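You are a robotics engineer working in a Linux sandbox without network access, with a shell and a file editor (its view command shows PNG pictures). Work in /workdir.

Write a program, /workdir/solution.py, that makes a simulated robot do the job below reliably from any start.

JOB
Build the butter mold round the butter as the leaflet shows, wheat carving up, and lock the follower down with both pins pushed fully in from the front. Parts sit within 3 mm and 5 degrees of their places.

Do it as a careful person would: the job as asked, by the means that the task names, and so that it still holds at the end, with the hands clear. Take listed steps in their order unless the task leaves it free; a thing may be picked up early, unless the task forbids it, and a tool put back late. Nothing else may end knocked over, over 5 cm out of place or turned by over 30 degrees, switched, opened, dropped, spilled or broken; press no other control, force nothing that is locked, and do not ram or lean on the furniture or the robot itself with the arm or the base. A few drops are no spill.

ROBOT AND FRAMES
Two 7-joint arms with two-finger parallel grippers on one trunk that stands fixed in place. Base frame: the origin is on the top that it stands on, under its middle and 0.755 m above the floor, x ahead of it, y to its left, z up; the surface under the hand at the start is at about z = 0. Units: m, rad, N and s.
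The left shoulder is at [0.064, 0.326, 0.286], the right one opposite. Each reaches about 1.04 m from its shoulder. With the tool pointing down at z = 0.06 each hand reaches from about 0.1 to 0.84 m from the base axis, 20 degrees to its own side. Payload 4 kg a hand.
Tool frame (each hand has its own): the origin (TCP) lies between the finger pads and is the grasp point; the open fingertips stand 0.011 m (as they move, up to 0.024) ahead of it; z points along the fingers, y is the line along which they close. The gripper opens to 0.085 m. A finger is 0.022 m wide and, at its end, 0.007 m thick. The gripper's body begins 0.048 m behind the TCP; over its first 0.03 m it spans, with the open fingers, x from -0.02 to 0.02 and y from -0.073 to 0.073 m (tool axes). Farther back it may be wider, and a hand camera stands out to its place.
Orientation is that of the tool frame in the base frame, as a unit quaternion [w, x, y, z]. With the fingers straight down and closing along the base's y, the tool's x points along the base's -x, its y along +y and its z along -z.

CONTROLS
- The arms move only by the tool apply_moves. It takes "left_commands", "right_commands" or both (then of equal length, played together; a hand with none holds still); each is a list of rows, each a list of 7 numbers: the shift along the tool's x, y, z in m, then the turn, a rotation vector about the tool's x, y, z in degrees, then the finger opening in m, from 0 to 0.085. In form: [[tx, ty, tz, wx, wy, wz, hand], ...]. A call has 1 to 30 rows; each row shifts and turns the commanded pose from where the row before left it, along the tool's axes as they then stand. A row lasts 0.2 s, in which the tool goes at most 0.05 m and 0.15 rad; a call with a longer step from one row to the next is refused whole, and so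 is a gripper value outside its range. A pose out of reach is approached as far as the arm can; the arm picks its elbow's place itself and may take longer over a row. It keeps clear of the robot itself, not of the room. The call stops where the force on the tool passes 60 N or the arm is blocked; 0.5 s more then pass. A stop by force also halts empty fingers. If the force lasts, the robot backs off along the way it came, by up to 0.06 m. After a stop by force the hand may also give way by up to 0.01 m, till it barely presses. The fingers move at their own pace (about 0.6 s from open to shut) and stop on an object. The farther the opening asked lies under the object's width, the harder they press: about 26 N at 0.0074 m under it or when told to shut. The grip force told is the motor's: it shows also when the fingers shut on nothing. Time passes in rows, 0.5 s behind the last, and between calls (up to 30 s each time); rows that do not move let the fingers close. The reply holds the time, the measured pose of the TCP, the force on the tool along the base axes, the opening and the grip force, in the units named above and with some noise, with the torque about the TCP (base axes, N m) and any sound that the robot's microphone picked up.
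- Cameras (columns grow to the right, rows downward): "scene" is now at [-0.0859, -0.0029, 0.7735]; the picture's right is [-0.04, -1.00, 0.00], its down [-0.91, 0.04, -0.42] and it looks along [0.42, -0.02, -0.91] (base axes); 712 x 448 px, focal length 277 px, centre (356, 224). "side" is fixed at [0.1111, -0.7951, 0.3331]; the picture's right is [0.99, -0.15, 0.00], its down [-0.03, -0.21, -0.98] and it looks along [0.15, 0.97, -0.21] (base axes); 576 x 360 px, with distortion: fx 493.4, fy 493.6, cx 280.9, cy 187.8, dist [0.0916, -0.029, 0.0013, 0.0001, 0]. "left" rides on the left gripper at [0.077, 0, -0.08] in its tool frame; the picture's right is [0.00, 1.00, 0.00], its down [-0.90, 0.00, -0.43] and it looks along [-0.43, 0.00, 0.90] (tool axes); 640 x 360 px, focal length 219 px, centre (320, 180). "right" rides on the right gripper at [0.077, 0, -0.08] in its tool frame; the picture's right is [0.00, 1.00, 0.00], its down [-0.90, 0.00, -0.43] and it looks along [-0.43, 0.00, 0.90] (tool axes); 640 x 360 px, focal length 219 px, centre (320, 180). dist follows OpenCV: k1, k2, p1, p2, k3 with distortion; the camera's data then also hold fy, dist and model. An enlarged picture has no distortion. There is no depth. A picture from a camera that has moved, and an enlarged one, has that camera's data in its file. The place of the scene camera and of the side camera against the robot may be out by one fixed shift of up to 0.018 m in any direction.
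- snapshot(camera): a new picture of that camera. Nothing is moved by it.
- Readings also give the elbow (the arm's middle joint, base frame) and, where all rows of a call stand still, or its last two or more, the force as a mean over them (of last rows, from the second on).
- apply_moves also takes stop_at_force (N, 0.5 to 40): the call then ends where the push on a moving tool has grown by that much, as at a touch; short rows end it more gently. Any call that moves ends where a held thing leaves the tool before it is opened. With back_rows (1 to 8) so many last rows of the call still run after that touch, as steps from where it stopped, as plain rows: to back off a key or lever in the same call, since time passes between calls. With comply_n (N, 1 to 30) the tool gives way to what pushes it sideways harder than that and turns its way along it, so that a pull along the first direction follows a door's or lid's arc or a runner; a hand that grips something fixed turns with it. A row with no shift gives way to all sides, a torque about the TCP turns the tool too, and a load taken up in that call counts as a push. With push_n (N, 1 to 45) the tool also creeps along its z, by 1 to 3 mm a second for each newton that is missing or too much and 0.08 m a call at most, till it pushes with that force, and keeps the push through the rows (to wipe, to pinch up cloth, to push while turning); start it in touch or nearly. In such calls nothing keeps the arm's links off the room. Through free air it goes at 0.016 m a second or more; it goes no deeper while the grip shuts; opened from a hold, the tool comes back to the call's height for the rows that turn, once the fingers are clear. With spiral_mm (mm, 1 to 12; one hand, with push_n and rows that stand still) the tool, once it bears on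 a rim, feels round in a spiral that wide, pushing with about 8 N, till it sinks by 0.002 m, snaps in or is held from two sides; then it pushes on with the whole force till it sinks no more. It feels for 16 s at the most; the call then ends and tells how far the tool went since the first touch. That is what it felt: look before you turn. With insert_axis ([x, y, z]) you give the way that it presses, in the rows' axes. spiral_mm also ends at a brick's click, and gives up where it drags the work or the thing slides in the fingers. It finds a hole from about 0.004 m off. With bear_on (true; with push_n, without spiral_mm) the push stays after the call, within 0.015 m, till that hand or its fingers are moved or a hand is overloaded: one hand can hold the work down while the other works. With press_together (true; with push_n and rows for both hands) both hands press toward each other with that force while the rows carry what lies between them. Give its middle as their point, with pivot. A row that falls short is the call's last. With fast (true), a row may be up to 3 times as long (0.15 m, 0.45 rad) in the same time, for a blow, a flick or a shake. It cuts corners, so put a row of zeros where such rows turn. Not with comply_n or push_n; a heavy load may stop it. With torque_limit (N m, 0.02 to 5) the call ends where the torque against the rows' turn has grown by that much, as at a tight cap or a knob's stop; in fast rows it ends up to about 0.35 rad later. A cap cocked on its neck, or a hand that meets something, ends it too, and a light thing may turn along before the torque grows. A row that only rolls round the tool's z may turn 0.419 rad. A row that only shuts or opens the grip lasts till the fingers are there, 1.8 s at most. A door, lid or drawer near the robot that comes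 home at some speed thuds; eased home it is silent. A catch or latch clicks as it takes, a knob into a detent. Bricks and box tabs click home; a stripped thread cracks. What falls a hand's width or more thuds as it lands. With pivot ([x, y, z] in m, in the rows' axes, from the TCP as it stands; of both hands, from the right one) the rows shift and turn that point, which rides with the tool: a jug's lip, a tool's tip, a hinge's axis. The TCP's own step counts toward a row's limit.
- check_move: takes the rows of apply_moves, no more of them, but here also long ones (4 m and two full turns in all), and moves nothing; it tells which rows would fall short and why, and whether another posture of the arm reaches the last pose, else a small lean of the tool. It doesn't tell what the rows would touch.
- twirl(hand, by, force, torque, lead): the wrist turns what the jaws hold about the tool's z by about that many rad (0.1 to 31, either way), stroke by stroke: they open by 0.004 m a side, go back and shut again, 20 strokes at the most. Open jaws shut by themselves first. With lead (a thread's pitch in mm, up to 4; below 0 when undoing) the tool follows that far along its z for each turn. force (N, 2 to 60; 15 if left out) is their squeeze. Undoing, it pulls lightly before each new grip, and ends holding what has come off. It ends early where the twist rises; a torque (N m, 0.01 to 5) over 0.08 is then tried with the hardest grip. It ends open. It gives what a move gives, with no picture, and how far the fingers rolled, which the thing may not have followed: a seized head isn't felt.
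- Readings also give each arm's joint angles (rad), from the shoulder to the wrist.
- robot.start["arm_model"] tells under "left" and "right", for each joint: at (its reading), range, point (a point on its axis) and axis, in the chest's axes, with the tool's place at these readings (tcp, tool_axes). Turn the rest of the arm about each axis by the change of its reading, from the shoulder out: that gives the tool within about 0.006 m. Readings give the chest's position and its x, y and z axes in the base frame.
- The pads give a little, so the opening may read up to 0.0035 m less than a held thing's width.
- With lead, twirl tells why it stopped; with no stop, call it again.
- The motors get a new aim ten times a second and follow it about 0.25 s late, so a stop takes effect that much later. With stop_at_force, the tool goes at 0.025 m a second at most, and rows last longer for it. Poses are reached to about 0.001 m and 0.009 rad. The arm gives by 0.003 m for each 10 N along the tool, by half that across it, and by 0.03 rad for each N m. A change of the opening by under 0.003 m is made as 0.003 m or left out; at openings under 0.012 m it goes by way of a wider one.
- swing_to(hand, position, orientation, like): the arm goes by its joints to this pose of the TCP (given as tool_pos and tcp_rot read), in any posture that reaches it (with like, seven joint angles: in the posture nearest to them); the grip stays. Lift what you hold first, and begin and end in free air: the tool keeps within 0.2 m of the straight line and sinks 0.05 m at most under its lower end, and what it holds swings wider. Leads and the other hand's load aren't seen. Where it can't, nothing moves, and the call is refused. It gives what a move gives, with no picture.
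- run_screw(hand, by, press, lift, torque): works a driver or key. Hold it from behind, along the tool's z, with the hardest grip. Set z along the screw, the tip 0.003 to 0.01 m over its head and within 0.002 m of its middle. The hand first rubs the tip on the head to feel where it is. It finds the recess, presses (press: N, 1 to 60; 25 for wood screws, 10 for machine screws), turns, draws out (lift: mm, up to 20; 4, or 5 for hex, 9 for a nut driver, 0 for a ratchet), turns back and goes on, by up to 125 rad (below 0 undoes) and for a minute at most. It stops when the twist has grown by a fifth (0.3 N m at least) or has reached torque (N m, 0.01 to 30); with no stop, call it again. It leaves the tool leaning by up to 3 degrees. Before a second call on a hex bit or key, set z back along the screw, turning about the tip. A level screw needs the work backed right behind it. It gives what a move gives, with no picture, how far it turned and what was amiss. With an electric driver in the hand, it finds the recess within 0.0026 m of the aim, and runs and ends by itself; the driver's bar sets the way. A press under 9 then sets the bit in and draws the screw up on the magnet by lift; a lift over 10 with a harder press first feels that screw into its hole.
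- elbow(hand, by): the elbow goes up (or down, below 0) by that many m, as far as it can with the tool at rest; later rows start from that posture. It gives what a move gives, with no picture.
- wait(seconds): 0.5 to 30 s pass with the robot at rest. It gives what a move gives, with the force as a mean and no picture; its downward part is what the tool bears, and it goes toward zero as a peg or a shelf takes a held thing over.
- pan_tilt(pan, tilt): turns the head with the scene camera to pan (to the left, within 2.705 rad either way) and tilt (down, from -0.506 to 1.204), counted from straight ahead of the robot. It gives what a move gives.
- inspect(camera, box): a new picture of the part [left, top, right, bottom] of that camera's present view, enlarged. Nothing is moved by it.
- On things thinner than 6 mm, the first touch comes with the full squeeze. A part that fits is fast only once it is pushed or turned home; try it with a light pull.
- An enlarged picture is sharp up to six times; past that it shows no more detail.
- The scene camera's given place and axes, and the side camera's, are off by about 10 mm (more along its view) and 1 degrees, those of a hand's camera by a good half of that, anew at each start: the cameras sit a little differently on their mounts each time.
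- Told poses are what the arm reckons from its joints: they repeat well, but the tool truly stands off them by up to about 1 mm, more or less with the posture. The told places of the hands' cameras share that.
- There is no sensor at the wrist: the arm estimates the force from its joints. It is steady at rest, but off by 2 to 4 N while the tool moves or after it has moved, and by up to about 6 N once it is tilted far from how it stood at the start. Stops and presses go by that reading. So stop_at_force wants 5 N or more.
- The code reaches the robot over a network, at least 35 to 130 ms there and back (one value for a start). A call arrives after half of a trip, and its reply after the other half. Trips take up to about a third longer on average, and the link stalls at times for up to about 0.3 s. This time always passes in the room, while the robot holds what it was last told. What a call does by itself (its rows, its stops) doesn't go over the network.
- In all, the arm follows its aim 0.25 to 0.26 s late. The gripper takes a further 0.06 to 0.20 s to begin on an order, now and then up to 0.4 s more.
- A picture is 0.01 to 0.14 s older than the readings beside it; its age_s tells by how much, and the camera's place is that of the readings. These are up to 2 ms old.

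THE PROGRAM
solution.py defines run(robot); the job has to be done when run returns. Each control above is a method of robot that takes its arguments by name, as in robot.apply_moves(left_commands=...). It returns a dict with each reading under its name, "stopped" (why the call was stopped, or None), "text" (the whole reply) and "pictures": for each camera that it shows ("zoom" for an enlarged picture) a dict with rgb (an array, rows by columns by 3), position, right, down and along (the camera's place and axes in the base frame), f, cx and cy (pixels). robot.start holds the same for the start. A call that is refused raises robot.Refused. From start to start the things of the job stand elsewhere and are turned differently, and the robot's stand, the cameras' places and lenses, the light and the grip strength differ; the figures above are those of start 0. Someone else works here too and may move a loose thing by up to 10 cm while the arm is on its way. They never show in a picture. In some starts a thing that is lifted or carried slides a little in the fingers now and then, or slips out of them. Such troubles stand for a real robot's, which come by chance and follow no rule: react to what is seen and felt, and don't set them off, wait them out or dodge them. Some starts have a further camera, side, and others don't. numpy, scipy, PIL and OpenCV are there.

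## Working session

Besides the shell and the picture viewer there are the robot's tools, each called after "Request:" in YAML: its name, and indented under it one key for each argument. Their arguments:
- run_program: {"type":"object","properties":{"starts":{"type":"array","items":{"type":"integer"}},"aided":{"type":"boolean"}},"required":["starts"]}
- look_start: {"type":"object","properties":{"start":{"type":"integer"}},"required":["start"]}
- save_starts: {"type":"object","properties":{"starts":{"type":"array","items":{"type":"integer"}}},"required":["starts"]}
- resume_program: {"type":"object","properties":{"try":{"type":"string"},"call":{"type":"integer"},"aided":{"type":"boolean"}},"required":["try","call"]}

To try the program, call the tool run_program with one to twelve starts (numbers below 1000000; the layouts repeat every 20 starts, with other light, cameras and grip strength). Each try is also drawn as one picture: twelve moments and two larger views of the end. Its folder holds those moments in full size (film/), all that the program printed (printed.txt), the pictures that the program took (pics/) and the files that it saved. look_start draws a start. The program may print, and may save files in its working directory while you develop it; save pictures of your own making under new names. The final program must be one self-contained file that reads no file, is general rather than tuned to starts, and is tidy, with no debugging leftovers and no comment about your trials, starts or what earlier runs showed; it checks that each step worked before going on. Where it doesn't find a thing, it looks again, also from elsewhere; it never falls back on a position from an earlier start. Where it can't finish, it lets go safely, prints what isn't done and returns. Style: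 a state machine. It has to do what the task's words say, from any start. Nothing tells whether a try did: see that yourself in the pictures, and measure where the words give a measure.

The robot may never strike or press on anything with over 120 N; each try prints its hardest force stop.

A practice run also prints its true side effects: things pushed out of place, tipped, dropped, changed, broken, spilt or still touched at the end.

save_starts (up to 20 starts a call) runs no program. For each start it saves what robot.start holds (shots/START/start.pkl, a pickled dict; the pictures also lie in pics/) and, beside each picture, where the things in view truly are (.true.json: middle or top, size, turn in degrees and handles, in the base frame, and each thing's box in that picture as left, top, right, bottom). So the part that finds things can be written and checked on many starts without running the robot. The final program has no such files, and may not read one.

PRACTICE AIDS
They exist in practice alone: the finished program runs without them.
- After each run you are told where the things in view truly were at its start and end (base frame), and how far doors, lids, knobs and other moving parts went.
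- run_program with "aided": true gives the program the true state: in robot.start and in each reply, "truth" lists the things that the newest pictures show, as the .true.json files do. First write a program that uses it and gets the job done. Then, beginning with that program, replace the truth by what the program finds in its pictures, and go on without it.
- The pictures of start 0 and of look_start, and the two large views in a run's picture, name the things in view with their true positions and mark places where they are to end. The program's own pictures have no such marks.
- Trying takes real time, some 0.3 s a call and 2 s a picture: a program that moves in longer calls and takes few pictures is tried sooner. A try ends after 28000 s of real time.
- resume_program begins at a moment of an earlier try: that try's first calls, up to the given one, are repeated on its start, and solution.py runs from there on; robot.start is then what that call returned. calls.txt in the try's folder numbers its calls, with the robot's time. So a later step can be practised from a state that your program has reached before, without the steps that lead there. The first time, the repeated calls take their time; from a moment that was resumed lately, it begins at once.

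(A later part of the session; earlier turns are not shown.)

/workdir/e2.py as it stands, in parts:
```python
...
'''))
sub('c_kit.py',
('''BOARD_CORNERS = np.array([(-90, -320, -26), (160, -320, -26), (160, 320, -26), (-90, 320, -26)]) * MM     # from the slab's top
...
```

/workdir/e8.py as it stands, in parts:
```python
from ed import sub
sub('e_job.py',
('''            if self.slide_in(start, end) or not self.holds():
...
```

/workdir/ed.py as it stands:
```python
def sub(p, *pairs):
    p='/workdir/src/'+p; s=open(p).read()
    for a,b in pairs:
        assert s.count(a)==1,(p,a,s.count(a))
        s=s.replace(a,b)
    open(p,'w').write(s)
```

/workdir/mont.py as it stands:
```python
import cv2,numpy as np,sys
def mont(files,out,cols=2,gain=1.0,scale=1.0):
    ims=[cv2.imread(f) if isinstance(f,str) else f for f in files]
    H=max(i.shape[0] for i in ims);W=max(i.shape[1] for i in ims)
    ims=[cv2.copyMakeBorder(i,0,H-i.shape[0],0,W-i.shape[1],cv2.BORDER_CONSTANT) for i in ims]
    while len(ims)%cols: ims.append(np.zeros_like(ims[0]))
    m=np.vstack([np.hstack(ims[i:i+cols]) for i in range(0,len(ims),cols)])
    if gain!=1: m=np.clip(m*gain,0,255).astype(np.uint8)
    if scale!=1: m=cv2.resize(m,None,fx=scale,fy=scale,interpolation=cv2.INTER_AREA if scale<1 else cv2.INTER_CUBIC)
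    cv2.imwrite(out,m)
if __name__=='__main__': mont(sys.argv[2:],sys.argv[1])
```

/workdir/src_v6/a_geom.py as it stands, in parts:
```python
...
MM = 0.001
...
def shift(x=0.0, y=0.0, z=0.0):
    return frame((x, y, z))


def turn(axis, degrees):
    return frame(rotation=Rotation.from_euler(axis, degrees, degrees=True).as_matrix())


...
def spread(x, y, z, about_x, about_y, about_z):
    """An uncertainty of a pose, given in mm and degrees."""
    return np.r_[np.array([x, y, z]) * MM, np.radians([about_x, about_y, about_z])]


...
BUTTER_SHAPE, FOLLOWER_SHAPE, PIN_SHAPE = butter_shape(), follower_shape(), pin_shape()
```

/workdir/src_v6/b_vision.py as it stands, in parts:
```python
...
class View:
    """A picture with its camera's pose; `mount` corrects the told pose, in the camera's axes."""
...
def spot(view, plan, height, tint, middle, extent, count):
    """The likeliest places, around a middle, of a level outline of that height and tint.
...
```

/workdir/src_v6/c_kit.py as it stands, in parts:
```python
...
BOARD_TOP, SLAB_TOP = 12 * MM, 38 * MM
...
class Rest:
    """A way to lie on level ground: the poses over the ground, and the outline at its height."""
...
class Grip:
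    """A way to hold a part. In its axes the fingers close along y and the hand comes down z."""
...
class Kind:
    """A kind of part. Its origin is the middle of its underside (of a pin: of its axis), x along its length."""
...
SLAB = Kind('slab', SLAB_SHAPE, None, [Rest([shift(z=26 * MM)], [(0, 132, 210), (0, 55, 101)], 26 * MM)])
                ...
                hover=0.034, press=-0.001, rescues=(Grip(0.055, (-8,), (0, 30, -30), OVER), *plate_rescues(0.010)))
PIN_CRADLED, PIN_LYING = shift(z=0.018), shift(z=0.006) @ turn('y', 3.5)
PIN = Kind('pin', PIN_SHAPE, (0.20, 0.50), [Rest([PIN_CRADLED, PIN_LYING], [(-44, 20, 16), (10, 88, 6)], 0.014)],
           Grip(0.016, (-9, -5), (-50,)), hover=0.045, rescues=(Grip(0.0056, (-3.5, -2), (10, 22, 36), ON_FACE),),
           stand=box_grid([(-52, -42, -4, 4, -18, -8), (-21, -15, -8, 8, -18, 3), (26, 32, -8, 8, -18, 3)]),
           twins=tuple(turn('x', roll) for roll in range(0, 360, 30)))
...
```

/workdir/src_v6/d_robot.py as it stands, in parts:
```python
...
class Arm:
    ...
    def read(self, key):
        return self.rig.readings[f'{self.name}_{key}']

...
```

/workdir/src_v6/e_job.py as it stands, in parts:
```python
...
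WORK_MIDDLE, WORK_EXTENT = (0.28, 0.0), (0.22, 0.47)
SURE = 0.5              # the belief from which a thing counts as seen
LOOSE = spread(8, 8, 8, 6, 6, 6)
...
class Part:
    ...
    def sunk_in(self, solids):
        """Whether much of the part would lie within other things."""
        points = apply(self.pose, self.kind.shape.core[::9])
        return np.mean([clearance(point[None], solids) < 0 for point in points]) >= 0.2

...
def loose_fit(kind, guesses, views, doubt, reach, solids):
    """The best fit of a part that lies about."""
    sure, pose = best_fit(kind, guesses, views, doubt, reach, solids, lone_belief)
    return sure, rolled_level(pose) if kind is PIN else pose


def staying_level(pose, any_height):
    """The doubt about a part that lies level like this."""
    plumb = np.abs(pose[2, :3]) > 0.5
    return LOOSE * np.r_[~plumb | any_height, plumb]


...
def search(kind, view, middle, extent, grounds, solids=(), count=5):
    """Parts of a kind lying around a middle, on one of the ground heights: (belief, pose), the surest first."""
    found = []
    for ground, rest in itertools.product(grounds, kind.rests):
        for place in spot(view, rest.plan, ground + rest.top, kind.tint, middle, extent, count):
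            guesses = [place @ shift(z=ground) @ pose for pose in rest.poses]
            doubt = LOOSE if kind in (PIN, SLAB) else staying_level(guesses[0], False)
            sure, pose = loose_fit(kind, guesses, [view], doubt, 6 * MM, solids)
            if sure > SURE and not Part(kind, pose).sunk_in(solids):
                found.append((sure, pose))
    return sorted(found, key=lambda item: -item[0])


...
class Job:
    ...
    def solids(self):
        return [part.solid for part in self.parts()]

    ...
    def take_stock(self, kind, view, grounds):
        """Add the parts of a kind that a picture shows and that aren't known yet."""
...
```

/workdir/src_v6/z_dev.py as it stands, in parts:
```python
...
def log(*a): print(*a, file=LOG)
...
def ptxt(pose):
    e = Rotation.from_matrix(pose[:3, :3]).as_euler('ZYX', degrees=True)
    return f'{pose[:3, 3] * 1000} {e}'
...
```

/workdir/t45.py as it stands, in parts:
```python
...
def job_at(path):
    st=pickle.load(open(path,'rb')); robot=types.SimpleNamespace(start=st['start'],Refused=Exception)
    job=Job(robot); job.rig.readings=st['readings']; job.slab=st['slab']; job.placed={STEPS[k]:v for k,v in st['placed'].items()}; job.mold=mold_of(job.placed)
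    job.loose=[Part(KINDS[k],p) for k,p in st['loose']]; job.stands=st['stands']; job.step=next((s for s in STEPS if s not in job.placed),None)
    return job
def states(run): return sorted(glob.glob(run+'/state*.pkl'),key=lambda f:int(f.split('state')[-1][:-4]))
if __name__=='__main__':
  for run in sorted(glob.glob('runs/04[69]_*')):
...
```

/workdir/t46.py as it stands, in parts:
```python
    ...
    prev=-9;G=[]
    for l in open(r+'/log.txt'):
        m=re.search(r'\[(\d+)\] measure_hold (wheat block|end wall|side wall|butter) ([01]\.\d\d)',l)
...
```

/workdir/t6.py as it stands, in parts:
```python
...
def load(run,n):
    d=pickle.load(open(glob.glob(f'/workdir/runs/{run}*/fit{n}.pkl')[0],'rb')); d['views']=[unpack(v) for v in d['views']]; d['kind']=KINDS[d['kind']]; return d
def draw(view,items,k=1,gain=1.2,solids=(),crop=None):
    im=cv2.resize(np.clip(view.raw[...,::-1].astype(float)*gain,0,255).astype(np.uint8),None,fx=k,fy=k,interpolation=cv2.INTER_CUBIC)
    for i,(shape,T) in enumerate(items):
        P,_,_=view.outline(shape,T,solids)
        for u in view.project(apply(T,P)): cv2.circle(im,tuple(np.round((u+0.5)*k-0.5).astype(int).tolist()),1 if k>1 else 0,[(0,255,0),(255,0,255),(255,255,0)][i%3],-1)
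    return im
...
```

```bash
cd /workdir; nproc; cat > t47.py <<'EOF'
from t6 import *
import re, multiprocessing as mp
cases=[]
for run in sorted(glob.glob('runs/04[4-9]_*')+glob.glob('runs/050_*')):
    try: L=open(run+'/log.txt').read()
    except: continue
    for m in re.finditer(r'\[(\d+)\] approach pin [0-9.]+  \[',L): cases.append((run.split('/')[1],int(m.group(1))))
def search2(kind, view, middle, extent, grounds, solids=(), count=5, doubt=None):
    found = []
    for ground, rest in itertools.product(grounds, kind.rests):
        for place in spot(view, rest.plan, ground + rest.top, kind.tint, middle, extent, count):
            guesses = [place @ shift(z=ground) @ pose for pose in rest.poses]
            sure, pose = loose_fit(kind, guesses, [view], doubt, 6 * MM, solids)
            if sure > SURE and not Part(kind, pose).sunk_in(solids):
                found.append((sure, pose))
    return sorted(found, key=lambda item: -item[0])
def one(c):
    d=load(*c); v=d['views'][0]; pl=d['guesses'][0]; sol=d['solids']
    if not d['truth']: return None
    T=np.array([t['centre'] for t in d['truth']])
    t=T[np.linalg.norm(T-pl[:3,3],axis=1).argmin()]
    def e(p): return np.round((p[:3,3]-t)*1000).astype(int).tolist()
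    out=f'{c[0][:12]} {c[1]} pl{e(pl)}'
    for doubt in (LOOSE, spread(8,8,0.3,0,0.3,6), spread(8,8,0,0,0,6)):
        s,p=loose_fit(PIN,[pl],[v],LOOSE,8*MM,sol)
        F=search2(PIN,v,Part(PIN,pl).middle,(0.03,0.03),[BOARD_TOP,0.0],sol,3,doubt)
        if doubt is LOOSE: out+=f' | own {s:.2f}{e(p)}'
        out+=' | '+' '.join(f'{a:.2f}{e(b)}' for a,b in F[:2])
    return out.replace(', ',',')
if __name__=='__main__':
    with mp.Pool(4) as P:
        for o in P.imap(one,cases):
            if o: print(o,flush=True)
EOF
OMP_NUM_THREADS=1 timeout 550 python3 t47.py
```

```text
2
044_start102 69 pl[0,-2,-1] | own 0.85[-1,0,0] | 0.85[-1,0,0] 0.75[1,-4,-15] | 0.84[-1,0,0] 0.76[-5,-3,-12] | 0.84[-1,0,0] 0.76[-5,-3,-12]
044_start102 82 pl[-1,-2,-1] | own 0.90[-2,0,0] | 0.90[-4,-1,-3] 0.77[11,-2,-7] | 0.80[-9,-4,-12] 0.73[-7,0,0] | 0.80[-9,-4,-12] 0.73[-15,-8,-24]
044_start125 87 pl[17,-1,1] | own 0.51[19,-2,0] | 0.78[-1,-1,1] 0.74[-8,-6,-16] | 0.77[-1,-2,0] 0.67[-10,-8,-24] | 0.77[-1,-2,0] 0.67[-10,-8,-24]
044_start125 100 pl[3,-4,-10] | own 0.66[6,-3,-3] | 0.88[-3,-3,-2] 0.86[-4,-3,-3] | 0.76[-8,-6,-12] 0.72[-15,-11,-24] | 0.76[-8,-6,-12] 0.72[-15,-11,-24]
044_start143 72 pl[4,-5,-10] | own 0.58[5,-3,-9] | 0.85[-2,-1,0] 0.81[-4,-3,-7] | 0.85[-2,-1,0] 0.66[-10,-7,-24] | 0.85[-2,-1,0] 0.66[-10,-7,-24]
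044_start143 85 pl[16,-2,0] | own 0.49[18,-1,-1] | 0.75[-2,-1,1] 0.73[-2,-4,-11] | 0.76[-2,-1,0] 0.73[-2,-4,-12] | 0.76[-2,-1,0] 0.73[-2,-4,-12]
044_start164 67 pl[5,-4,-12] | own 0.68[2,-5,-16] | 0.78[0,-2,0] 0.75[-3,-3,-8] | 0.77[0,-1,0] 0.72[-4,-4,-12] | 0.77[0,-1,0] 0.72[-4,-4,-12]
044_start164 80 pl[5,-6,-11] | own 0.73[2,-4,-10] | 0.86[0,-2,0] 0.74[16,-4,-9] | 0.84[0,-2,0] 0.68[15,-5,-12] | 0.84[0,-2,0] 0.68[15,-5,-12]
044_start186 69 pl[19,-1,1] | own 0.55[19,-3,-4] | 0.74[-2,-4,-8] 0.73[-5,-5,-13] | 0.79[1,-78,0] 0.72[-4,-4,-12] | 0.79[1,-78,0] 0.68[-2,-5,-12]
044_start186 82 pl[5,-4,-10] | own 0.74[4,-5,-12] | 0.86[1,-2,0] 0.72[17,-4,-9] | 0.83[1,-2,0] 0.67[17,-5,-12] | 0.83[1,-2,0] 0.69[17,-5,-12]
044_start213 69 pl[3,-4,-11] | own 0.71[2,-2,-15] | 0.78[0,1,1] 0.74[-4,-1,-12] | 0.78[0,1,0] 0.75[-4,-1,-12] | 0.78[0,1,0] 0.76[-4,-1,-12]
044_start213 85 pl[3,-1,-1] | own 0.83[0,1,0] | 0.84[0,1,0] 0.53[-4,-7,-11] | 0.83[0,1,0] 0.50[5,-6,-12] | 0.83[0,1,0] 0.50[5,-6,-12]
044_start213 87 pl[0,2,1] | own 0.87[-1,0,-3] | 0.65[-4,-3,-8] 0.57[8,1,0] | 0.57[-12,-13,-24] 0.57[7,1,0] | 0.58[-12,-13,-24] 0.57[7,1,0]
044_start213 89 pl[1,3,2] | own 0.88[-1,-1,-3] | 0.57[8,1,0] 0.56[-4,-3,-9] | 0.59[8,1,0] 0.58[3,-7,-12] | 0.61[8,1,0] 0.57[3,-7,-12]
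045_start125 1 pl[17,-1,1] | own 0.53[19,-1,0] | 0.77[-2,-1,1] 0.67[-11,-8,-25] | 0.76[-1,-1,0] 0.68[-10,-8,-24] | 0.76[-1,-1,0] 0.69[-10,-8,-24]
045_start125 14 pl[3,-4,-10] | own 0.70[5,-2,-2] | 0.72[-13,-10,-21] 0.71[5,-11,-27] | 0.67[-15,-11,-24] 0.65[7,-6,-12] | 0.67[-15,-11,-24] 0.64[-8,-5,-12]
045_start125 17 pl[-2,-2,-2] | own 0.84[-3,-2,-1] | 0.83[-4,-3,-3] 0.74[-13,-10,-23] | 0.69[-14,-11,-24] 0.67[-7,-6,-12] | 0.69[-14,-11,-24] 0.66[-7,-6,-12]
046_start301 75 pl[3,-2,-10] | own 0.72[2,-2,-13] | 0.84[0,1,0] 0.82[-5,-83,-14] | 0.84[0,1,0] 0.79[-5,-82,-12] | 0.84[0,1,0] 0.79[-5,-82,-12]
046_start301 88 pl[3,-2,-10] | own 0.78[4,0,-4] | 0.92[-3,0,-3] 0.90[-3,0,-4] | 0.79[-8,-3,-12] 0.72[-6,-3,-12] | 0.78[-8,-3,-12] 0.72[-6,-3,-12]
046_start348 99 pl[16,0,1] | own 0.56[17,2,0] | 0.75[0,2,0] 0.67[-10,-4,-26] | 0.73[1,2,0] 0.65[-9,-4,-24] | 0.73[1,2,0] 0.64[-9,-4,-24]
046_start348 112 pl[3,-4,-10] | own 0.71[3,0,-8] | 0.86[-2,1,-4] 0.85[-3,1,-5] | 0.73[-6,-2,-12] 0.73[15,-2,-12] | 0.73[-6,-2,-12] 0.73[15,-2,-12]
046_start370 71 pl[-2,-2,-2] | own 0.87[-1,1,0] | 0.87[-1,1,0] 0.81[-4,-1,-9] | 0.85[-1,1,0] 0.66[-9,-5,-24] | 0.85[-1,1,0] 0.66[-9,-5,-24]
046_start370 84 pl[-2,-3,-2] | own 0.85[-3,-1,-4] | 0.65[-4,-2,-6] 0.60[7,2,1] | 0.64[6,1,0] 0.57[-13,-15,-24] | 0.64[6,1,0] 0.56[-13,-15,-24]
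046_start392 73 pl[4,-2,-11] | own 0.60[1,-2,-15] | 0.78[-1,-74,0] 0.72[-4,-1,-7] | 0.77[-1,-75,0] 0.71[-5,-2,-12] | 0.77[-1,-75,0] 0.71[-5,-2,-12]
046_start392 74 pl[-1,1,0] | own 0.74[-1,1,-1] | 0.77[-1,77,-1] 0.73[-1,1,-1] | 0.74[-1,77,0] 0.70[-1,2,0] | 0.74[-1,77,0] 0.70[-1,2,0]
046_start392 75 pl[-1,2,-1] | own 0.77[-1,1,0] | 0.77[-1,1,0] 0.76[-4,-1,-10] | 0.76[-5,-2,-12] 0.76[-1,1,0] | 0.76[-1,1,0] 0.76[-5,-2,-12]
046_start392 88 pl[3,-3,-10] | own 0.66[1,-3,-16] | 0.82[-1,2,0] 0.75[1,-3,-15] | 0.80[-1,2,0] 0.72[1,-2,-12] | 0.80[-1,2,0] 0.71[1,-2,-12]
046_start415 66 pl[6,-4,-12] | own 0.68[2,-5,-14] | 0.84[0,-77,0] 0.80[-2,-3,-5] | 0.80[0,-77,0] 0.79[0,-2,0] | 0.80[0,-77,0] 0.79[0,-2,0]
046_start415 67 pl[0,-2,0] | own 0.86[0,-2,0] | 0.87[-1,74,-3] 0.85[0,-2,0] | 0.86[0,74,0] 0.82[0,-2,0] | 0.86[0,74,0] 0.83[0,-2,0]
046_start415 81 pl[6,-4,-12] | own 0.59[7,-6,-16] | 0.79[-1,-3,-3] 0.77[-3,-4,-10] | 0.80[0,-2,0] 0.76[-4,-5,-12] | 0.80[0,-2,0] 0.75[-4,-5,-12]
046_start437 69 pl[18,0,-1] | own 0.57[17,0,-6] | 0.66[-5,-1,-10] 0.63[-1,-2,-16] | 0.65[-1,-1,-12] 0.62[-4,-1,-12] | 0.68[-1,-1,-12] 0.62[-4,-1,-12]
046_start437 82 pl[4,-1,-1] | own 0.82[-4,-2,-5] | 0.68[-3,-8,-15] 0.60[-5,-2,-8] | 0.68[-1,-6,-12] 0.57[-15,-13,-24] | 0.68[-1,-6,-12] 0.57[-15,-13,-24]
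046_start437 84 pl[0,2,0] | own 0.79[-1,1,0] | 0.77[-1,1,0] 0.70[-5,-2,-15] | 0.77[0,1,0] 0.72[-4,-2,-12] | 0.76[0,1,0] 0.72[-4,-2,-12]
046_start459 73 pl[4,-4,-11] | own 0.69[1,-5,-15] | 0.82[-1,-2,0] 0.77[-4,-4,-9] | 0.83[-1,-2,0] 0.75[-5,-5,-12] | 0.83[-1,-2,0] 0.75[-5,-5,-12]
046_start459 86 pl[4,-2,-3] | own 0.83[0,-2,0] | 0.65[-3,-6,-3] 0.65[1,-14,-17] | 0.60[14,-11,-12] 0.58[-1,-4,0] | 0.60[14,-11,-12] 0.58[-1,-4,0]
046_start459 88 pl[0,0,2] | own 0.90[-1,-2,0] | 0.88[-3,-4,-4] 0.72[-9,-9,-19] | 0.70[-6,-6,-12] 0.68[13,-6,-12] | 0.70[-6,-6,-12] 0.69[13,-6,-12]
048_start459 47 pl[4,-4,-11] | own 0.69[1,-5,-14] | 0.83[-1,-2,0] 0.80[-6,-86,-13] | 0.80[-1,-2,0] 0.79[-5,-85,-12] | 0.81[-1,-2,0] 0.79[-5,-85,-12]
048_start459 58 pl[3,-5,-10] | own 0.71[7,-3,-3] | 0.90[-2,-2,0] 0.90[-3,-3,-3] | 0.81[0,-2,0] 0.76[-8,-6,-12] | 0.81[0,-2,0] 0.77[-8,-6,-12]
049_start500 70 pl[4,-3,-11] | own 0.53[4,-1,-10] | 0.81[-1,-75,0] 0.71[-1,1,0] | 0.79[-1,-75,0] 0.71[-1,1,0] | 0.79[-1,-75,0] 0.71[-1,1,0]
049_start500 71 pl[-1,0,0] | own 0.85[-1,1,1] | 0.85[-1,1,0] 0.79[-1,76,0] | 0.82[-1,1,0] 0.76[-1,76,0] | 0.82[-1,1,0] 0.76[-1,76,0]
049_start500 85 pl[16,0,0] | own 0.55[17,1,-3] | 0.70[-1,1,0] 0.63[-1,-2,-14] | 0.69[-1,1,0] 0.64[-1,-1,-12] | 0.68[-1,1,0] 0.64[-1,-1,-12]
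049_start501 70 pl[19,-1,0] | own 0.57[21,-1,1] | 0.80[0,-5,-13] 0.80[-4,-3,-8] | 0.80[0,-4,-12] 0.75[-4,-5,-12] | 0.79[0,-4,-12] 0.73[-4,-5,-12]
049_start501 83 pl[1,-2,-1] | own 0.88[-1,-2,0] | 0.88[-2,-3,-2] 0.85[-2,-2,-1] | 0.79[7,-2,0] 0.71[-8,-6,-12] | 0.70[-8,-6,-12] 0.69[6,-2,0]
049_start502 69 pl[16,-3,-12] | own 0.63[15,-4,-14] | 0.79[1,0,0] 0.68[1,-3,-13] | 0.75[1,0,0] 0.70[1,-3,-12] | 0.75[1,0,0] 0.70[1,-3,-12]
049_start502 82 pl[5,-3,-10] | own 0.79[4,-2,-5] | 0.92[0,-1,-1] 0.91[-2,-2,-4] | 0.79[1,0,0] 0.78[-7,-5,-12] | 0.79[1,0,0] 0.77[-7,-5,-12]
049_start503 70 pl[4,-5,-11] | own 0.66[6,-2,-5] | 0.84[-5,-2,-5] 0.64[-14,-7,-23] | 0.71[-6,-4,-12] 0.62[6,-4,-12] | 0.70[-6,-4,-12] 0.62[-15,-7,-24]
049_start503 83 pl[3,-3,-2] | own 0.75[-1,-1,-1] | 0.73[-5,-2,-8] 0.69[-1,-4,-12] | 0.68[-1,-4,-12] 0.67[-6,-3,-12] | 0.68[-1,-4,-12] 0.67[-6,-3,-12]
049_start504 95 pl[17,-1,1] | own 0.57[17,1,0] | 0.74[1,1,0] 0.71[-10,-5,-28] | 0.71[1,1,0] 0.67[-9,-5,-24] | 0.71[1,1,0] 0.67[-9,-5,-24]
049_start504 108 pl[0,-1,-2] | own 0.83[1,0,0] | 0.83[-1,-1,-6] 0.76[4,-3,-14] | 0.77[3,-3,-12] 0.74[-2,-3,-12] | 0.76[3,-3,-12] 0.73[-2,-3,-12]
049_start506 68 pl[18,-1,1] | own 0.62[18,-4,-5] | 0.77[1,-3,1] 0.71[-6,-6,-17] | 0.76[1,-3,0] 0.68[-4,-5,-12] | 0.76[1,-3,0] 0.68[-4,-5,-12]
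049_start506 81 pl[5,-2,-2] | own 0.81[1,-3,1] | 0.76[-1,-4,-4] 0.75[2,-5,-10] | 0.81[1,-3,0] 0.70[2,-6,-12] | 0.82[1,-3,0] 0.71[2,-6,-12]
049_start509 67 pl[17,-2,1] | own 0.51[20,-2,-2] | 0.81[1,-1,0] 0.77[1,-76,0] | 0.81[1,-1,0] 0.73[1,-77,0] | 0.81[1,-1,0] 0.74[1,-77,0]
049_start509 80 pl[4,-5,-10] | own 0.67[2,-3,-8] | 0.78[1,-1,0] 0.72[-3,-4,-12] | 0.75[1,-1,0] 0.68[17,-4,-12] | 0.75[1,-1,0] 0.68[17,-4,-12]
049_start511 66 pl[17,2,1] | own 0.56[19,1,-3] | 0.82[0,2,0] 0.75[0,-2,-12] | 0.79[0,2,0] 0.66[-10,-5,-24] | 0.78[0,2,0] 0.66[-10,-5,-24]
049_start511 79 pl[4,1,-2] | own 0.77[0,-1,-4] | 0.83[0,2,0] 0.75[0,-7,-12] | 0.82[0,2,0] 0.76[0,-7,-12] | 0.82[0,2,0] 0.76[0,-7,-12]
049_start511 81 pl[0,2,0] | own 0.81[-1,1,-1] | 0.76[-7,-2,-13] 0.74[3,-1,-8] | 0.71[1,-3,-12] 0.69[7,2,0] | 0.71[1,-3,-12] 0.68[7,2,0]
049_start511 89 pl[0,2,0] | own 0.81[1,-1,-4] | 0.81[2,-2,-5] 0.81[1,-1,-4] | 0.76[0,2,0] 0.67[3,-7,-12] | 0.76[0,2,0] 0.67[3,-7,-12]
049_start513 67 pl[4,-1,-2] | own 0.73[-1,0,1] | 0.74[-1,0,1] 0.71[-10,-5,-23] | 0.75[-1,0,0] 0.66[-10,-5,-24] | 0.75[-1,0,0] 0.66[-10,-5,-24]
049_start513 80 pl[4,-2,-2] | own 0.73[-1,0,0] | 0.74[-1,0,1] 0.68[-11,-6,-24] | 0.74[-1,0,0] 0.67[-11,-6,-24] | 0.75[-1,0,0] 0.67[-11,-6,-24]
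050_start505 70 pl[3,-4,-11] | own 0.70[0,-3,-15] | 0.85[-2,0,0] 0.76[-4,-1,-8] | 0.82[-2,0,0] 0.77[-5,-2,-12] | 0.82[-2,0,0] 0.77[-5,-2,-12]
050_start505 83 pl[3,-4,-10] | own 0.82[3,-1,-5] | 0.81[4,-1,-2] 0.78[-5,-1,-4] | 0.82[5,0,0] 0.68[-9,-3,-12] | 0.81[5,0,0] 0.68[-9,-3,-12]
050_start507 66 pl[2,0,-2] | own 0.83[1,-1,0] | 0.83[1,-1,0] 0.76[-1,-3,-8] | 0.80[1,-1,0] 0.68[-6,-6,-24] | 0.80[1,-1,0] 0.69[-6,-6,-24]
050_start507 79 pl[7,0,-1] | own 0.84[-2,-3,-5] | 0.66[-4,-5,-9] 0.63[9,0,0] | 0.66[8,0,0] 0.55[-3,-7,-12] | 0.66[8,0,0] 0.55[-3,-7,-12]
050_start507 81 pl[2,0,0] | own 0.88[0,-1,-1] | 0.77[-4,-6,-17] 0.71[8,-2,-3] | 0.74[-3,-4,-12] 0.68[-12,-7,-24] | 0.75[-3,-4,-12] 0.69[-12,-7,-24]
050_start508 71 pl[5,-5,-11] | own 0.54[4,-2,-15] | 0.83[-6,-82,-11] 0.79[-2,0,0] | 0.82[-7,-82,-12] 0.78[-2,0,0] | 0.82[-7,-82,-12] 0.79[-2,0,0]
050_start508 72 pl[18,-3,0] | own 0.53[19,1,0] | 0.70[-6,74,-7] 0.64[-13,72,-20] | 0.73[-2,1,0] 0.68[-7,73,-12] | 0.73[-2,1,0] 0.68[-7,73,-12]
050_start508 73 pl[-6,-1,-7] | own 0.81[-6,-1,-6] | 0.78[-9,-3,-13] 0.75[-13,-6,-23] | 0.76[-14,-6,-24] 0.71[-6,-3,-12] | 0.76[-14,-6,-24] 0.71[-6,-3,-12]
050_start508 87 pl[-6,-7,-11] | own 0.45[-6,-5,-6] | 0.89[-4,0,0] 0.88[-5,0,-3] | 0.81[-2,0,0] 0.75[-11,-3,-12] | 0.81[-2,0,0] 0.75[-11,-3,-12]
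050_start510 74 pl[1,-2,-2] | own 0.84[0,-2,0] | 0.84[0,-2,0] 0.75[-3,-3,-9] | 0.80[0,-1,0] 0.68[-7,-7,-24] | 0.80[0,-1,0] 0.69[-7,-7,-24]
050_start510 87 pl[1,-2,-2] | own 0.81[-3,-2,-3] | 0.68[-6,-4,-10] 0.65[2,-4,-7] | 0.70[-5,-4,-12] 0.68[0,-5,-12] | 0.70[-5,-4,-12] 0.67[0,-5,-12]
050_start510 101 pl[1,-2,-2] | own 0.79[-2,-2,-3] | 0.67[14,-1,1] 0.67[2,-4,-9] | 0.66[1,-5,-12] 0.63[13,-1,0] | 0.66[1,-5,-12] 0.63[13,-1,0]
050_start510 115 pl[1,-2,-2] | own 0.85[-2,-3,-4] | 0.70[-2,-10,-15] 0.67[6,-1,-1] | 0.68[-1,-8,-12] 0.66[7,-1,0] | 0.67[-1,-8,-12] 0.66[7,-1,0]
050_start511 68 pl[4,-2,-11] | own 0.77[2,-2,-15] | 0.84[0,2,0] 0.78[2,-2,-15] | 0.82[1,2,0] 0.68[4,-1,-12] | 0.82[1,2,0] 0.68[4,-1,-12]
050_start511 81 pl[4,1,-2] | own 0.76[0,-1,-5] | 0.78[-4,-3,-7] 0.58[2,-8,-14] | 0.81[0,2,0] 0.51[2,-7,-12] | 0.81[0,2,0] 0.51[2,-7,-12]
050_start511 95 pl[4,1,-1] | own 0.88[-4,-2,-6] | 0.73[3,-1,-5] | 0.68[7,3,0] | 0.68[7,3,0]
050_start511 97 pl[0,2,0] | own 0.86[-2,-1,-4] |  |  | 
050_start512 71 pl[16,-2,1] | own 0.52[17,-2,-5] | 0.84[0,-76,1] 0.76[0,-1,1] | 0.81[0,-77,0] 0.74[0,-1,0] | 0.81[0,-77,0] 0.74[0,-1,0]
050_start512 72 pl[0,-1,1] | own 0.86[-1,-1,0] | 0.86[-1,-1,0] 0.84[-2,75,-3] | 0.82[-1,74,0] 0.81[-1,-1,0] | 0.82[-1,74,0] 0.82[-1,-1,0]
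050_start512 86 pl[17,-2,1] | own 0.70[19,-1,-1] | 0.71[-14,-6,-23] 0.70[5,-4,-15] | 0.69[-15,-6,-24] 0.69[6,-4,-12] | 0.69[-15,-6,-24] 0.69[6,-4,-12]
050_start512 87 pl[-14,-6,-23] | own 0.53[-13,-5,-27] | 0.76[-1,-1,-2] 0.74[-3,-4,-20] | 0.75[-1,-1,0] 0.73[-2,-3,-12] | 0.75[-1,-1,0] 0.73[-2,-3,-12]
050_start512 88 pl[-1,-1,-2] | own 0.77[-2,-2,-3] | 0.77[-11,-7,-24] 0.77[-7,-4,-15] | 0.77[-11,-7,-24] 0.69[-4,-4,-12] | 0.77[-11,-7,-24] 0.71[-4,-4,-12]
050_start514 71 pl[5,-4,-10] | own 0.74[1,-4,-14] | 0.84[0,-1,0] 0.80[1,-76,1] | 0.81[0,-1,0] 0.76[1,-77,0] | 0.81[0,-1,0] 0.76[1,-77,0]
050_start514 84 pl[4,-5,-10] | own 0.72[1,-4,-9] | 0.79[0,-1,1] 0.72[1,-4,-10] | 0.77[0,-1,0] 0.68[1,-4,-12] | 0.77[0,-1,0] 0.67[1,-4,-12]
050_start515 68 pl[15,0,1] | own 0.65[15,0,-5] | 0.76[-1,1,0] 0.69[0,-3,-16] | 0.76[-1,1,0] 0.64[13,-2,-12] | 0.76[-1,1,0] 0.64[13,-2,-12]
050_start515 81 pl[3,-3,-10] | own 0.70[1,-2,-12] | 0.86[-1,1,0] 0.81[-3,0,-5] | 0.85[-1,1,0] 0.69[16,1,0] | 0.85[-1,1,0] 0.67[16,1,0]
050_start516 74 pl[14,-2,1] | own 0.41[16,0,1] | 0.77[-2,0,1] 0.71[-1,-3,-12] | 0.76[-2,0,0] 0.64[-13,-6,-24] | 0.76[-2,0,0] 0.64[-13,-6,-24]
050_start516 87 pl[14,-2,1] | own 0.48[17,1,1] | 0.66[6,2,2] 0.63[-4,-10,-15] | 0.65[5,0,0] 0.59[-4,-8,-12] | 0.65[5,0,0] 0.59[-4,-8,-12]
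050_start517 69 pl[4,-4,-11] | own 0.69[2,-5,-16] | 0.83[-1,-2,-1] 0.76[-4,-4,-12] | 0.80[-4,-84,-12] 0.79[0,-2,0] | 0.80[-4,-84,-12] 0.78[0,-2,0]
050_start517 82 pl[17,-1,0] | own 0.46[19,-3,-2] | 0.80[0,-2,0] 0.77[-6,-9,-12] | 0.79[0,-1,0] 0.56[-10,-9,-12] | 0.79[0,-1,0] 0.56[-10,-9,-12]
050_start517 84 pl[-1,-2,0] | own 0.77[-1,-2,0] | 0.77[-1,-2,0] 0.73[-5,-5,-13] | 0.74[-1,-2,0] 0.72[-4,-5,-12] | 0.74[-1,-2,0] 0.72[-4,-5,-12]
050_start518 73 pl[0,-2,-1] | own 0.82[0,-1,0] | 0.82[0,-1,0] 0.79[-1,-77,0] | 0.81[0,-1,0] 0.79[-1,-77,0] | 0.81[0,-1,0] 0.77[-1,-77,0]
050_start518 86 pl[3,-5,-10] | own 0.71[3,-3,-5] | 0.85[-3,-2,-3] 0.81[-4,-3,-5] | 0.76[6,-2,0] 0.76[19,-2,0] | 0.75[6,-2,0] 0.75[19,-2,0]
050_start519 77 pl[-1,-2,-2] | own 0.82[-1,-2,0] | 0.82[-1,-2,0] 0.78[-3,-3,-7] | 0.82[-1,-2,0] 0.66[-9,-7,-24] | 0.82[-1,-2,0] 0.66[-9,-7,-24]
050_start519 90 pl[-1,-2,-1] | own 0.81[-2,-2,-1] | 0.82[-4,-3,-5] 0.81[-2,-2,-1] | 0.74[-8,-5,-12] 0.73[0,-2,0] | 0.74[-8,-5,-12] 0.73[0,-2,0]
```

```bash
cd /workdir; cat t41.py | head -30; cat > t48.py <<'EOF'
from t47 import *
PLAN=[(-44, 20, 16), (10, 88, 6)]
def search3(kind, view, middle, extent, grounds, solids=(), count=5, rests=None):
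    found = []
    for rank,(ground, rest) in enumerate(itertools.product(grounds, rests)):
        for place in spot(view, rest.plan, ground + rest.top, kind.tint, middle, extent, count):
            guesses = [place @ shift(z=ground) @ pose for pose in rest.poses]
            sure, pose = loose_fit(kind, guesses, [view], staying_level(guesses[0], False), 6 * MM, solids)
            if sure > SURE and not Part(kind, pose).sunk_in(solids):
                found.append((sure*(1-0.12*(rank>0)), pose))
    return sorted(found, key=lambda item: -item[0])
RA=[Rest([PIN_CRADLED],PLAN,0.018),Rest([PIN_LYING],PLAN,0.006)]
RB=[Rest([shift(x*MM)@PIN_CRADLED for x in (0,-8,8,-16)],PLAN,0.018),Rest([PIN_LYING],PLAN,0.006)]
def one(c):
    d=load(*c); v=d['views'][0]; pl=d['guesses'][0]; sol=d['solids']
    if not d['truth']: return None
    T=np.array([t['centre'] for t in d['truth']])
    t=T[np.linalg.norm(T-pl[:3,3],axis=1).argmin()]
    def e(p): return np.round((p[:3,3]-t)*1000).astype(int).tolist()
    out=f'{c[0][:12]} {c[1]}'; bad=False
    for R in (RA,RB):
        F=search3(PIN,v,Part(PIN,pl).middle,(0.03,0.03),[BOARD_TOP,0.0],sol,3,R)
        F=[f for f in F if np.linalg.norm(f[1][:3,3]-t)<0.05]
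        out+=' | '+' '.join(f'{a:.2f}{e(b)}' for a,b in F[:2])
        bad|=not F or np.linalg.norm(e(F[0][1]))>4.5
    return out.replace(', ',',') if bad else '.'
if __name__=='__main__':
    with mp.Pool(2) as P:
        for o in P.imap(one,cases):
            if o: print(o,end='' if o=='.' else '\n',flush=True)
EOF
OMP_NUM_THREADS=1 timeout 570 python3 t48.py
```

```text
from t6 import *
def pic(run,n,c):
    d=json.load(open(f'runs/{run}/pics/{n:03d}_{c}.json')); d['rgb']=cv2.imread(f'runs/{run}/pics/{n:03d}_{c}.png')[...,::-1].copy(); v=View(d); v.raw=d['rgb']; return v
if __name__=='__main__':
  T=shift(.215,-.02,.038); ims=[]
  for n in (12,15,18,21,23,27):
    v=pic('049_start505',n,'left')
    f=search(SLAB,v,T[:3,3],(.06,.06),[BOARD_TOP],count=3)
    s,p=loose_fit(SLAB,[T],[v],LOOSE,6*MM,())
    print(n,[(round(a,2),ptxt(b)) for a,b in f],'from truth',round(s,2),ptxt(p))
    ims.append(draw(v,[(SLAB_SHAPE,T),(SLAB_SHAPE,p)],2,1.0))
  mont([i[:,250:1000] for i in ims[:4]],'v/a.png')
.044_start102 82 | 0.79[-1,0,0] 0.72[12,0,0] | 0.83[5,0,0] 0.82[5,0,0]
..............045_start125 17 | 0.58[-2,-5,0] 0.55[-8,-11,-24] | 0.73[3,-2,0] 0.55[-8,-11,-24]
..............046_start437 82 | 0.72[-8,-6,-12] 0.69[0,2,0] | 0.73[0,2,0] 0.72[-8,-6,-12]
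............049_start502 82 | 0.79[8,0,0] 0.79[1,0,0] | 0.79[1,0,0] 0.79[1,0,0]
.................050_start507 79 | 0.72[-6,-8,-12] 0.71[2,0,0] | 0.73[-5,-8,-12] 0.72[-5,-8,-12]
...............050_start512 86 | 0.68[6,-6,-24] 0.66[0,-1,0] | 0.68[6,-6,-24] 0.67[0,-1,0]
.050_start512 88 | 0.68[-11,-7,-24] 0.67[0,-1,0] | 0.68[-11,-7,-24] 0.67[0,-1,0]
..........050_start518 86 | 0.75[19,-2,0] 0.73[-1,-2,0] | 0.75[-1,-2,0] 0.74[-1,-2,0]
..
```

```bash
cd /workdir; cat > p1.py <<'EOF'
from ed import sub
sub('e_job.py',
('''    """Parts of a kind lying around a middle, on one of the ground heights: (belief, pose), the surest first."""
    found = []
    for ground, rest in itertools.product(grounds, kind.rests):
''','''    """Parts of a kind lying around a middle, on one of the ground heights: (belief, pose), the surest first.

    The first way to lie, on the first ground, is how the parts come; the others count for less.
    """
    found = []
    for unusual, (ground, rest) in enumerate(itertools.product(grounds, kind.rests)):
'''),
("doubt = LOOSE if kind in (PIN, SLAB) else","doubt = LOOSE if kind is SLAB else"),
("                found.append((sure, pose))\n    return sorted(found","                found.append((0.8 * sure if unusual else sure, pose))\n    return sorted(found"))
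sub('c_kit.py',
('''PIN_CRADLED, PIN_LYING = shift(z=0.018), shift(z=0.006) @ turn('y', 3.5)
PIN = Kind('pin', PIN_SHAPE, (0.20, 0.50), [Rest([PIN_CRADLED, PIN_LYING], [(-44, 20, 16), (10, 88, 6)], 0.014)],
           Grip(''','''PIN_PLAN = [(-44, 20, 16), (10, 88, 6)]
PIN_CRADLED = Rest([shift(z=0.018)], PIN_PLAN, 0.018)
PIN_LYING = Rest([shift(z=0.006) @ turn('y', 3.5)], PIN_PLAN, 0.006)
PIN = Kind('pin', PIN_SHAPE, (0.20, 0.50), [PIN_CRADLED, PIN_LYING],
           Grip('''))
EOF
python3 p1.py; grep -n "PIN_CRADLED\|PIN_LYING" src/*.py; ls runs/050_start512/pics | sed -n 1,400p | grep -c zoom; cat runs/050_start512/pics/263_zoom.json 2>/dev/null | head -c 600; ls runs/050_start512/state*; ls runs/050_start512/pics | grep "^2[56]"
cat > t49.py <<'EOF'
from t45 import *
import re, multiprocessing as mp
def one(run):
    S=states(run)
    if len(S)<8: return None
    st=pickle.load(open(S[7],'rb')); job=job_at(S[7]); n=st['n']
    m=re.search(r'\[(\d+)\] approach pin [0-9.]+  \[',open(run+'/log.txt').read())
    T=np.array([t['centre'] for t in load(run.split('/')[1],int(m.group(1)))['truth']])
    for f in sorted(glob.glob(run+'/pics/*.json')):
        if 'true' in f or int(f.split('/')[-1][:3])<=n: continue
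        d=json.load(open(f))
        if d['position'][2]>0.7: break
    d['rgb']=cv2.imread(f[:-4]+'png')[...,::-1].copy(); v=View(d,st['cams'][0][0],[],st['cams'][0][1])
    job.loose=[]; job.take_stock(PIN,v,[BOARD_TOP])
    def e(p): t=T[np.linalg.norm(T-p[:3,3],axis=1).argmin()]; return np.round((p[:3,3]-t)*1000).astype(int).tolist()
    return run[5:],len(T),[e(p.pose) for p in job.loose]
if __name__=='__main__':
    with mp.Pool(2) as P:
        for o in P.imap(one,sorted(glob.glob('runs/04[69]_*')+glob.glob('runs/050_*'))):
            if o: print(*o,flush=True)
EOF
OMP_NUM_THREADS=1 timeout 500 python3 t49.py
```

```text
src/c_kit.py:99:PIN_CRADLED = Rest([shift(z=0.018)], PIN_PLAN, 0.018)
src/c_kit.py:100:PIN_LYING = Rest([shift(z=0.006) @ turn('y', 3.5)], PIN_PLAN, 0.006)
src/c_kit.py:101:PIN = Kind('pin', PIN_SHAPE, (0.20, 0.50), [PIN_CRADLED, PIN_LYING],
128
runs/050_start512/state120.pkl
runs/050_start512/state165.pkl
runs/050_start512/state195.pkl
runs/050_start512/state225.pkl
runs/050_start512/state257.pkl
runs/050_start512/state309.pkl
runs/050_start512/state34.pkl
runs/050_start512/state362.pkl
runs/050_start512/state370.pkl
runs/050_start512/state376.pkl
runs/050_start512/state60.pkl
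runs/050_start512/state91.pkl
251_right.json
251_right.png
252_zoom.json
252_zoom.png
260_right.json
260_right.png
261_zoom.json
261_zoom.png
265_zoom.json
265_zoom.png
268_zoom.json
268_zoom.png
046_start301 2 [[0, 1, 0], [-1, 1, 0]]
046_start348 2 [[-1, 0, 0], [-1, 0, 0]]
046_start370 2 [[-2, -1, 0], [-2, -2, 0]]
046_start392 2 [[-1, 0, 0], [-1, 0, 0]]
046_start415 2 [[0, -2, 0], [0, -2, 0]]
046_start437 2 [[-1, 0, 0], [-1, 0, 0]]
046_start459 2 [[0, -1, 0], [0, -1, 0]]
049_start500 2 [[-1, -1, 0], [-1, -1, 0]]
049_start501 2 [[1, -1, 0], [19, -1, 0]]
049_start502 2 [[1, 0, 0], [1, 0, 0]]
049_start503 2 [[-1, -2, 0], [-1, -2, 0]]
049_start504 2 [[0, -1, 0], [18, -1, 0]]
049_start506 2 [[0, -2, 0], [18, -1, 0]]
049_start509 2 [[0, -2, 0], [-1, -2, 0]]
049_start511 2 [[0, 2, 0], [-1, 1, 0]]
049_start513 2 [[-1, -1, 0], [3, -1, 0]]
050_start505 2 [[-1, -1, 0], [-1, -1, 0]]
050_start507 2 [[2, 1, 0], [1, 0, 0]]
050_start508 2 [[17, -2, 0], [17, -3, 0]]
050_start510 2 [[1, -1, 0]]
050_start511 2 [[-1, 1, 0], [0, 2, 0]]
050_start512 2 [[-1, -2, 0], [-1, -2, 0]]
050_start514 2 [[0, -1, 0], [0, -1, 0]]
050_start515 2 [[-1, 0, 0], [-1, 0, 0]]
050_start516 2 [[-3, -2, 0], [-3, -2, 0]]
050_start517 2 [[0, -1, 0], [0, -1, 0]]
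050_start518 2 [[-1, -2, 0], [-1, -2, 0]]
050_start519 2 [[-2, -1, 0], [-1, -1, 0]]
```

```bash
cd /workdir; sed -i 's/S\[7\]/S[K]/g; s/^def one/K=int(sys.argv[1])\ndef one/; s/len(S)<8/len(S)<=K/' t49.py; OMP_NUM_THREADS=1 timeout 500 python3 t49.py 8; grep -n "search pin 0.22" runs/050_start510/log.txt | head -3
```

```text
046_start301 2 [[-1, 1, 0]]
046_start348 2 [[-1, 0, 0]]
046_start370 2 [[-2, -2, 0]]
046_start392 2 [[-1, 0, 0]]
046_start415 2 [[0, -2, 0]]
046_start437 2 [[-1, 0, 0]]
046_start459 2 [[0, -1, 0]]
049_start500 2 [[-1, -1, 0]]
049_start501 2 [[1, -1, 0]]
049_start502 2 [[1, 0, 0]]
049_start503 2 [[-1, -2, 0]]
049_start504 2 [[0, -1, 0], [18, -1, 0]]
049_start506 2 [[0, -2, 0]]
049_start509 2 [[-1, -2, 0]]
049_start511 2 [[0, 2, 0]]
049_start513 2 [[11, -1, 0]]
050_start505 2 [[-1, -1, 0]]
050_start507 2 [[1, 1, 0]]
050_start508 2 [[-1, -3, 0]]
050_start510 2 [[0, -1, 0]]
050_start511 2 [[0, 2, 0]]
050_start512 2 [[17, -2, 0]]
050_start514 2 [[1, -1, 0]]
050_start515 2 [[-1, 0, 0]]
050_start516 2 [[-3, -2, 0]]
050_start517 2 [[0, -1, 0]]
050_start518 2 [[-1, -2, 0]]
050_start519 2 [[-2, -1, 0]]
165:    search pin 0.22 [(0.75, 187, -317, 28), (0.7, 187, -242, 28), (0.68, 203, -241, 31)]
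239:    search pin 0.22 [(0.76, 187, -317, 28), (0.65, 203, -316, 30), (0.52, 179, -317, 29)]
240:    search pin 0.22 [(0.79, 195, -325, 8), (0.76, 187, -317, 28), (0.73, 177, -307, 53), (0.66, 192, -306, 56)]
```

```bash
cd /workdir; cat > t50.py <<'EOF'
from t45 import *
run='runs/050_start510'; S=states(run); K=7
st=pickle.load(open(S[K],'rb')); job=job_at(S[K]); n=st['n']
for f in sorted(glob.glob(run+'/pics/*.json')):
    if 'true' in f or int(f.split('/')[-1][:3])<=n: continue
    d=json.load(open(f))
    if d['position'][2]>0.7: break
print(S[K],f,len(job.placed))
d['rgb']=cv2.imread(f[:-4]+'png')[...,::-1].copy(); v=View(d,st['cams'][0][0],[],st['cams'][0][1]); v.raw=d['rgb']
job.loose=[]
F=search(PIN,v,WORK_MIDDLE,WORK_EXTENT,[BOARD_TOP],job.solids(),8)
for s,p in F: print(round(s,2),ptxt(p))
for h in (.030,.026,.018): print(h,[ptxt(p) for p in spot(v,PIN_PLAN,h,PIN.tint,WORK_MIDDLE,WORK_EXTENT,8)])
cv2.imwrite('v/a.png',draw(v,[(PIN_SHAPE,p) for s,p in F[:1]],2))
EOF
python3 t50.py
```

```text
runs/050_start510/state287.pkl runs/050_start510/pics/296_zoom.json 7
0.78 [ 186.79 -240.56   30.  ] [-0.27  0.    0.  ]
0.61 [ 198.39 -240.64   30.  ] [-0.3  0.   0. ]
0.57 [ 193.64 -244.25   17.96] [-1.32  3.5  -0.  ]
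0.5 [ 209.27 -244.28   18.1 ] [-1.26  3.5   0.  ]
0.03 ['[ 188.41 -241.09    0.  ] [0. 0. 0.]', '[222.91 -80.59   0.  ] [93.  0.  0.]', '[255.91 -80.59   0.  ] [84.  0.  0.]', '[234.91 -80.59   0.  ] [78.  0.  0.]', '[221.41 -62.59   0.  ] [-93.   0.   0.]', '[ 198.91 -239.59    0.  ] [-3.  0.  0.]', '[255.91 -70.09   0.  ] [81.  0.  0.]', '[236.41 -26.59   0.  ] [3. 0. 0.]']
0.026 ['[ 189.91 -242.59    0.  ] [0. 0. 0.]', '[224.41 -80.59   0.  ] [93.  0.  0.]', '[257.41 -82.09   0.  ] [90.  0.  0.]', '[236.41 -80.59   0.  ] [78.  0.  0.]', '[ 200.41 -241.09    0.  ] [-3.  0.  0.]', '[260.41 -70.09   0.  ] [81.  0.  0.]', '[222.91 -62.59   0.  ] [-93.   0.   0.]', '[237.91 -26.59   0.  ] [3. 0. 0.]']
0.018 ['[ 192.91 -244.09    0.  ] [0. 0. 0.]', '[227.41 -82.09   0.  ] [93.  0.  0.]', '[261.91 -82.09   0.  ] [84.  0.  0.]', '[239.41 -82.09   0.  ] [78.  0.  0.]', '[264.91 -70.09   0.  ] [81.  0.  0.]', '[ 210.91 -244.09    0.  ] [-3.  0.  0.]', '[227.41 -62.59   0.  ] [-93.   0.   0.]', '[240.91 -26.59   0.  ] [3. 0. 0.]']
```

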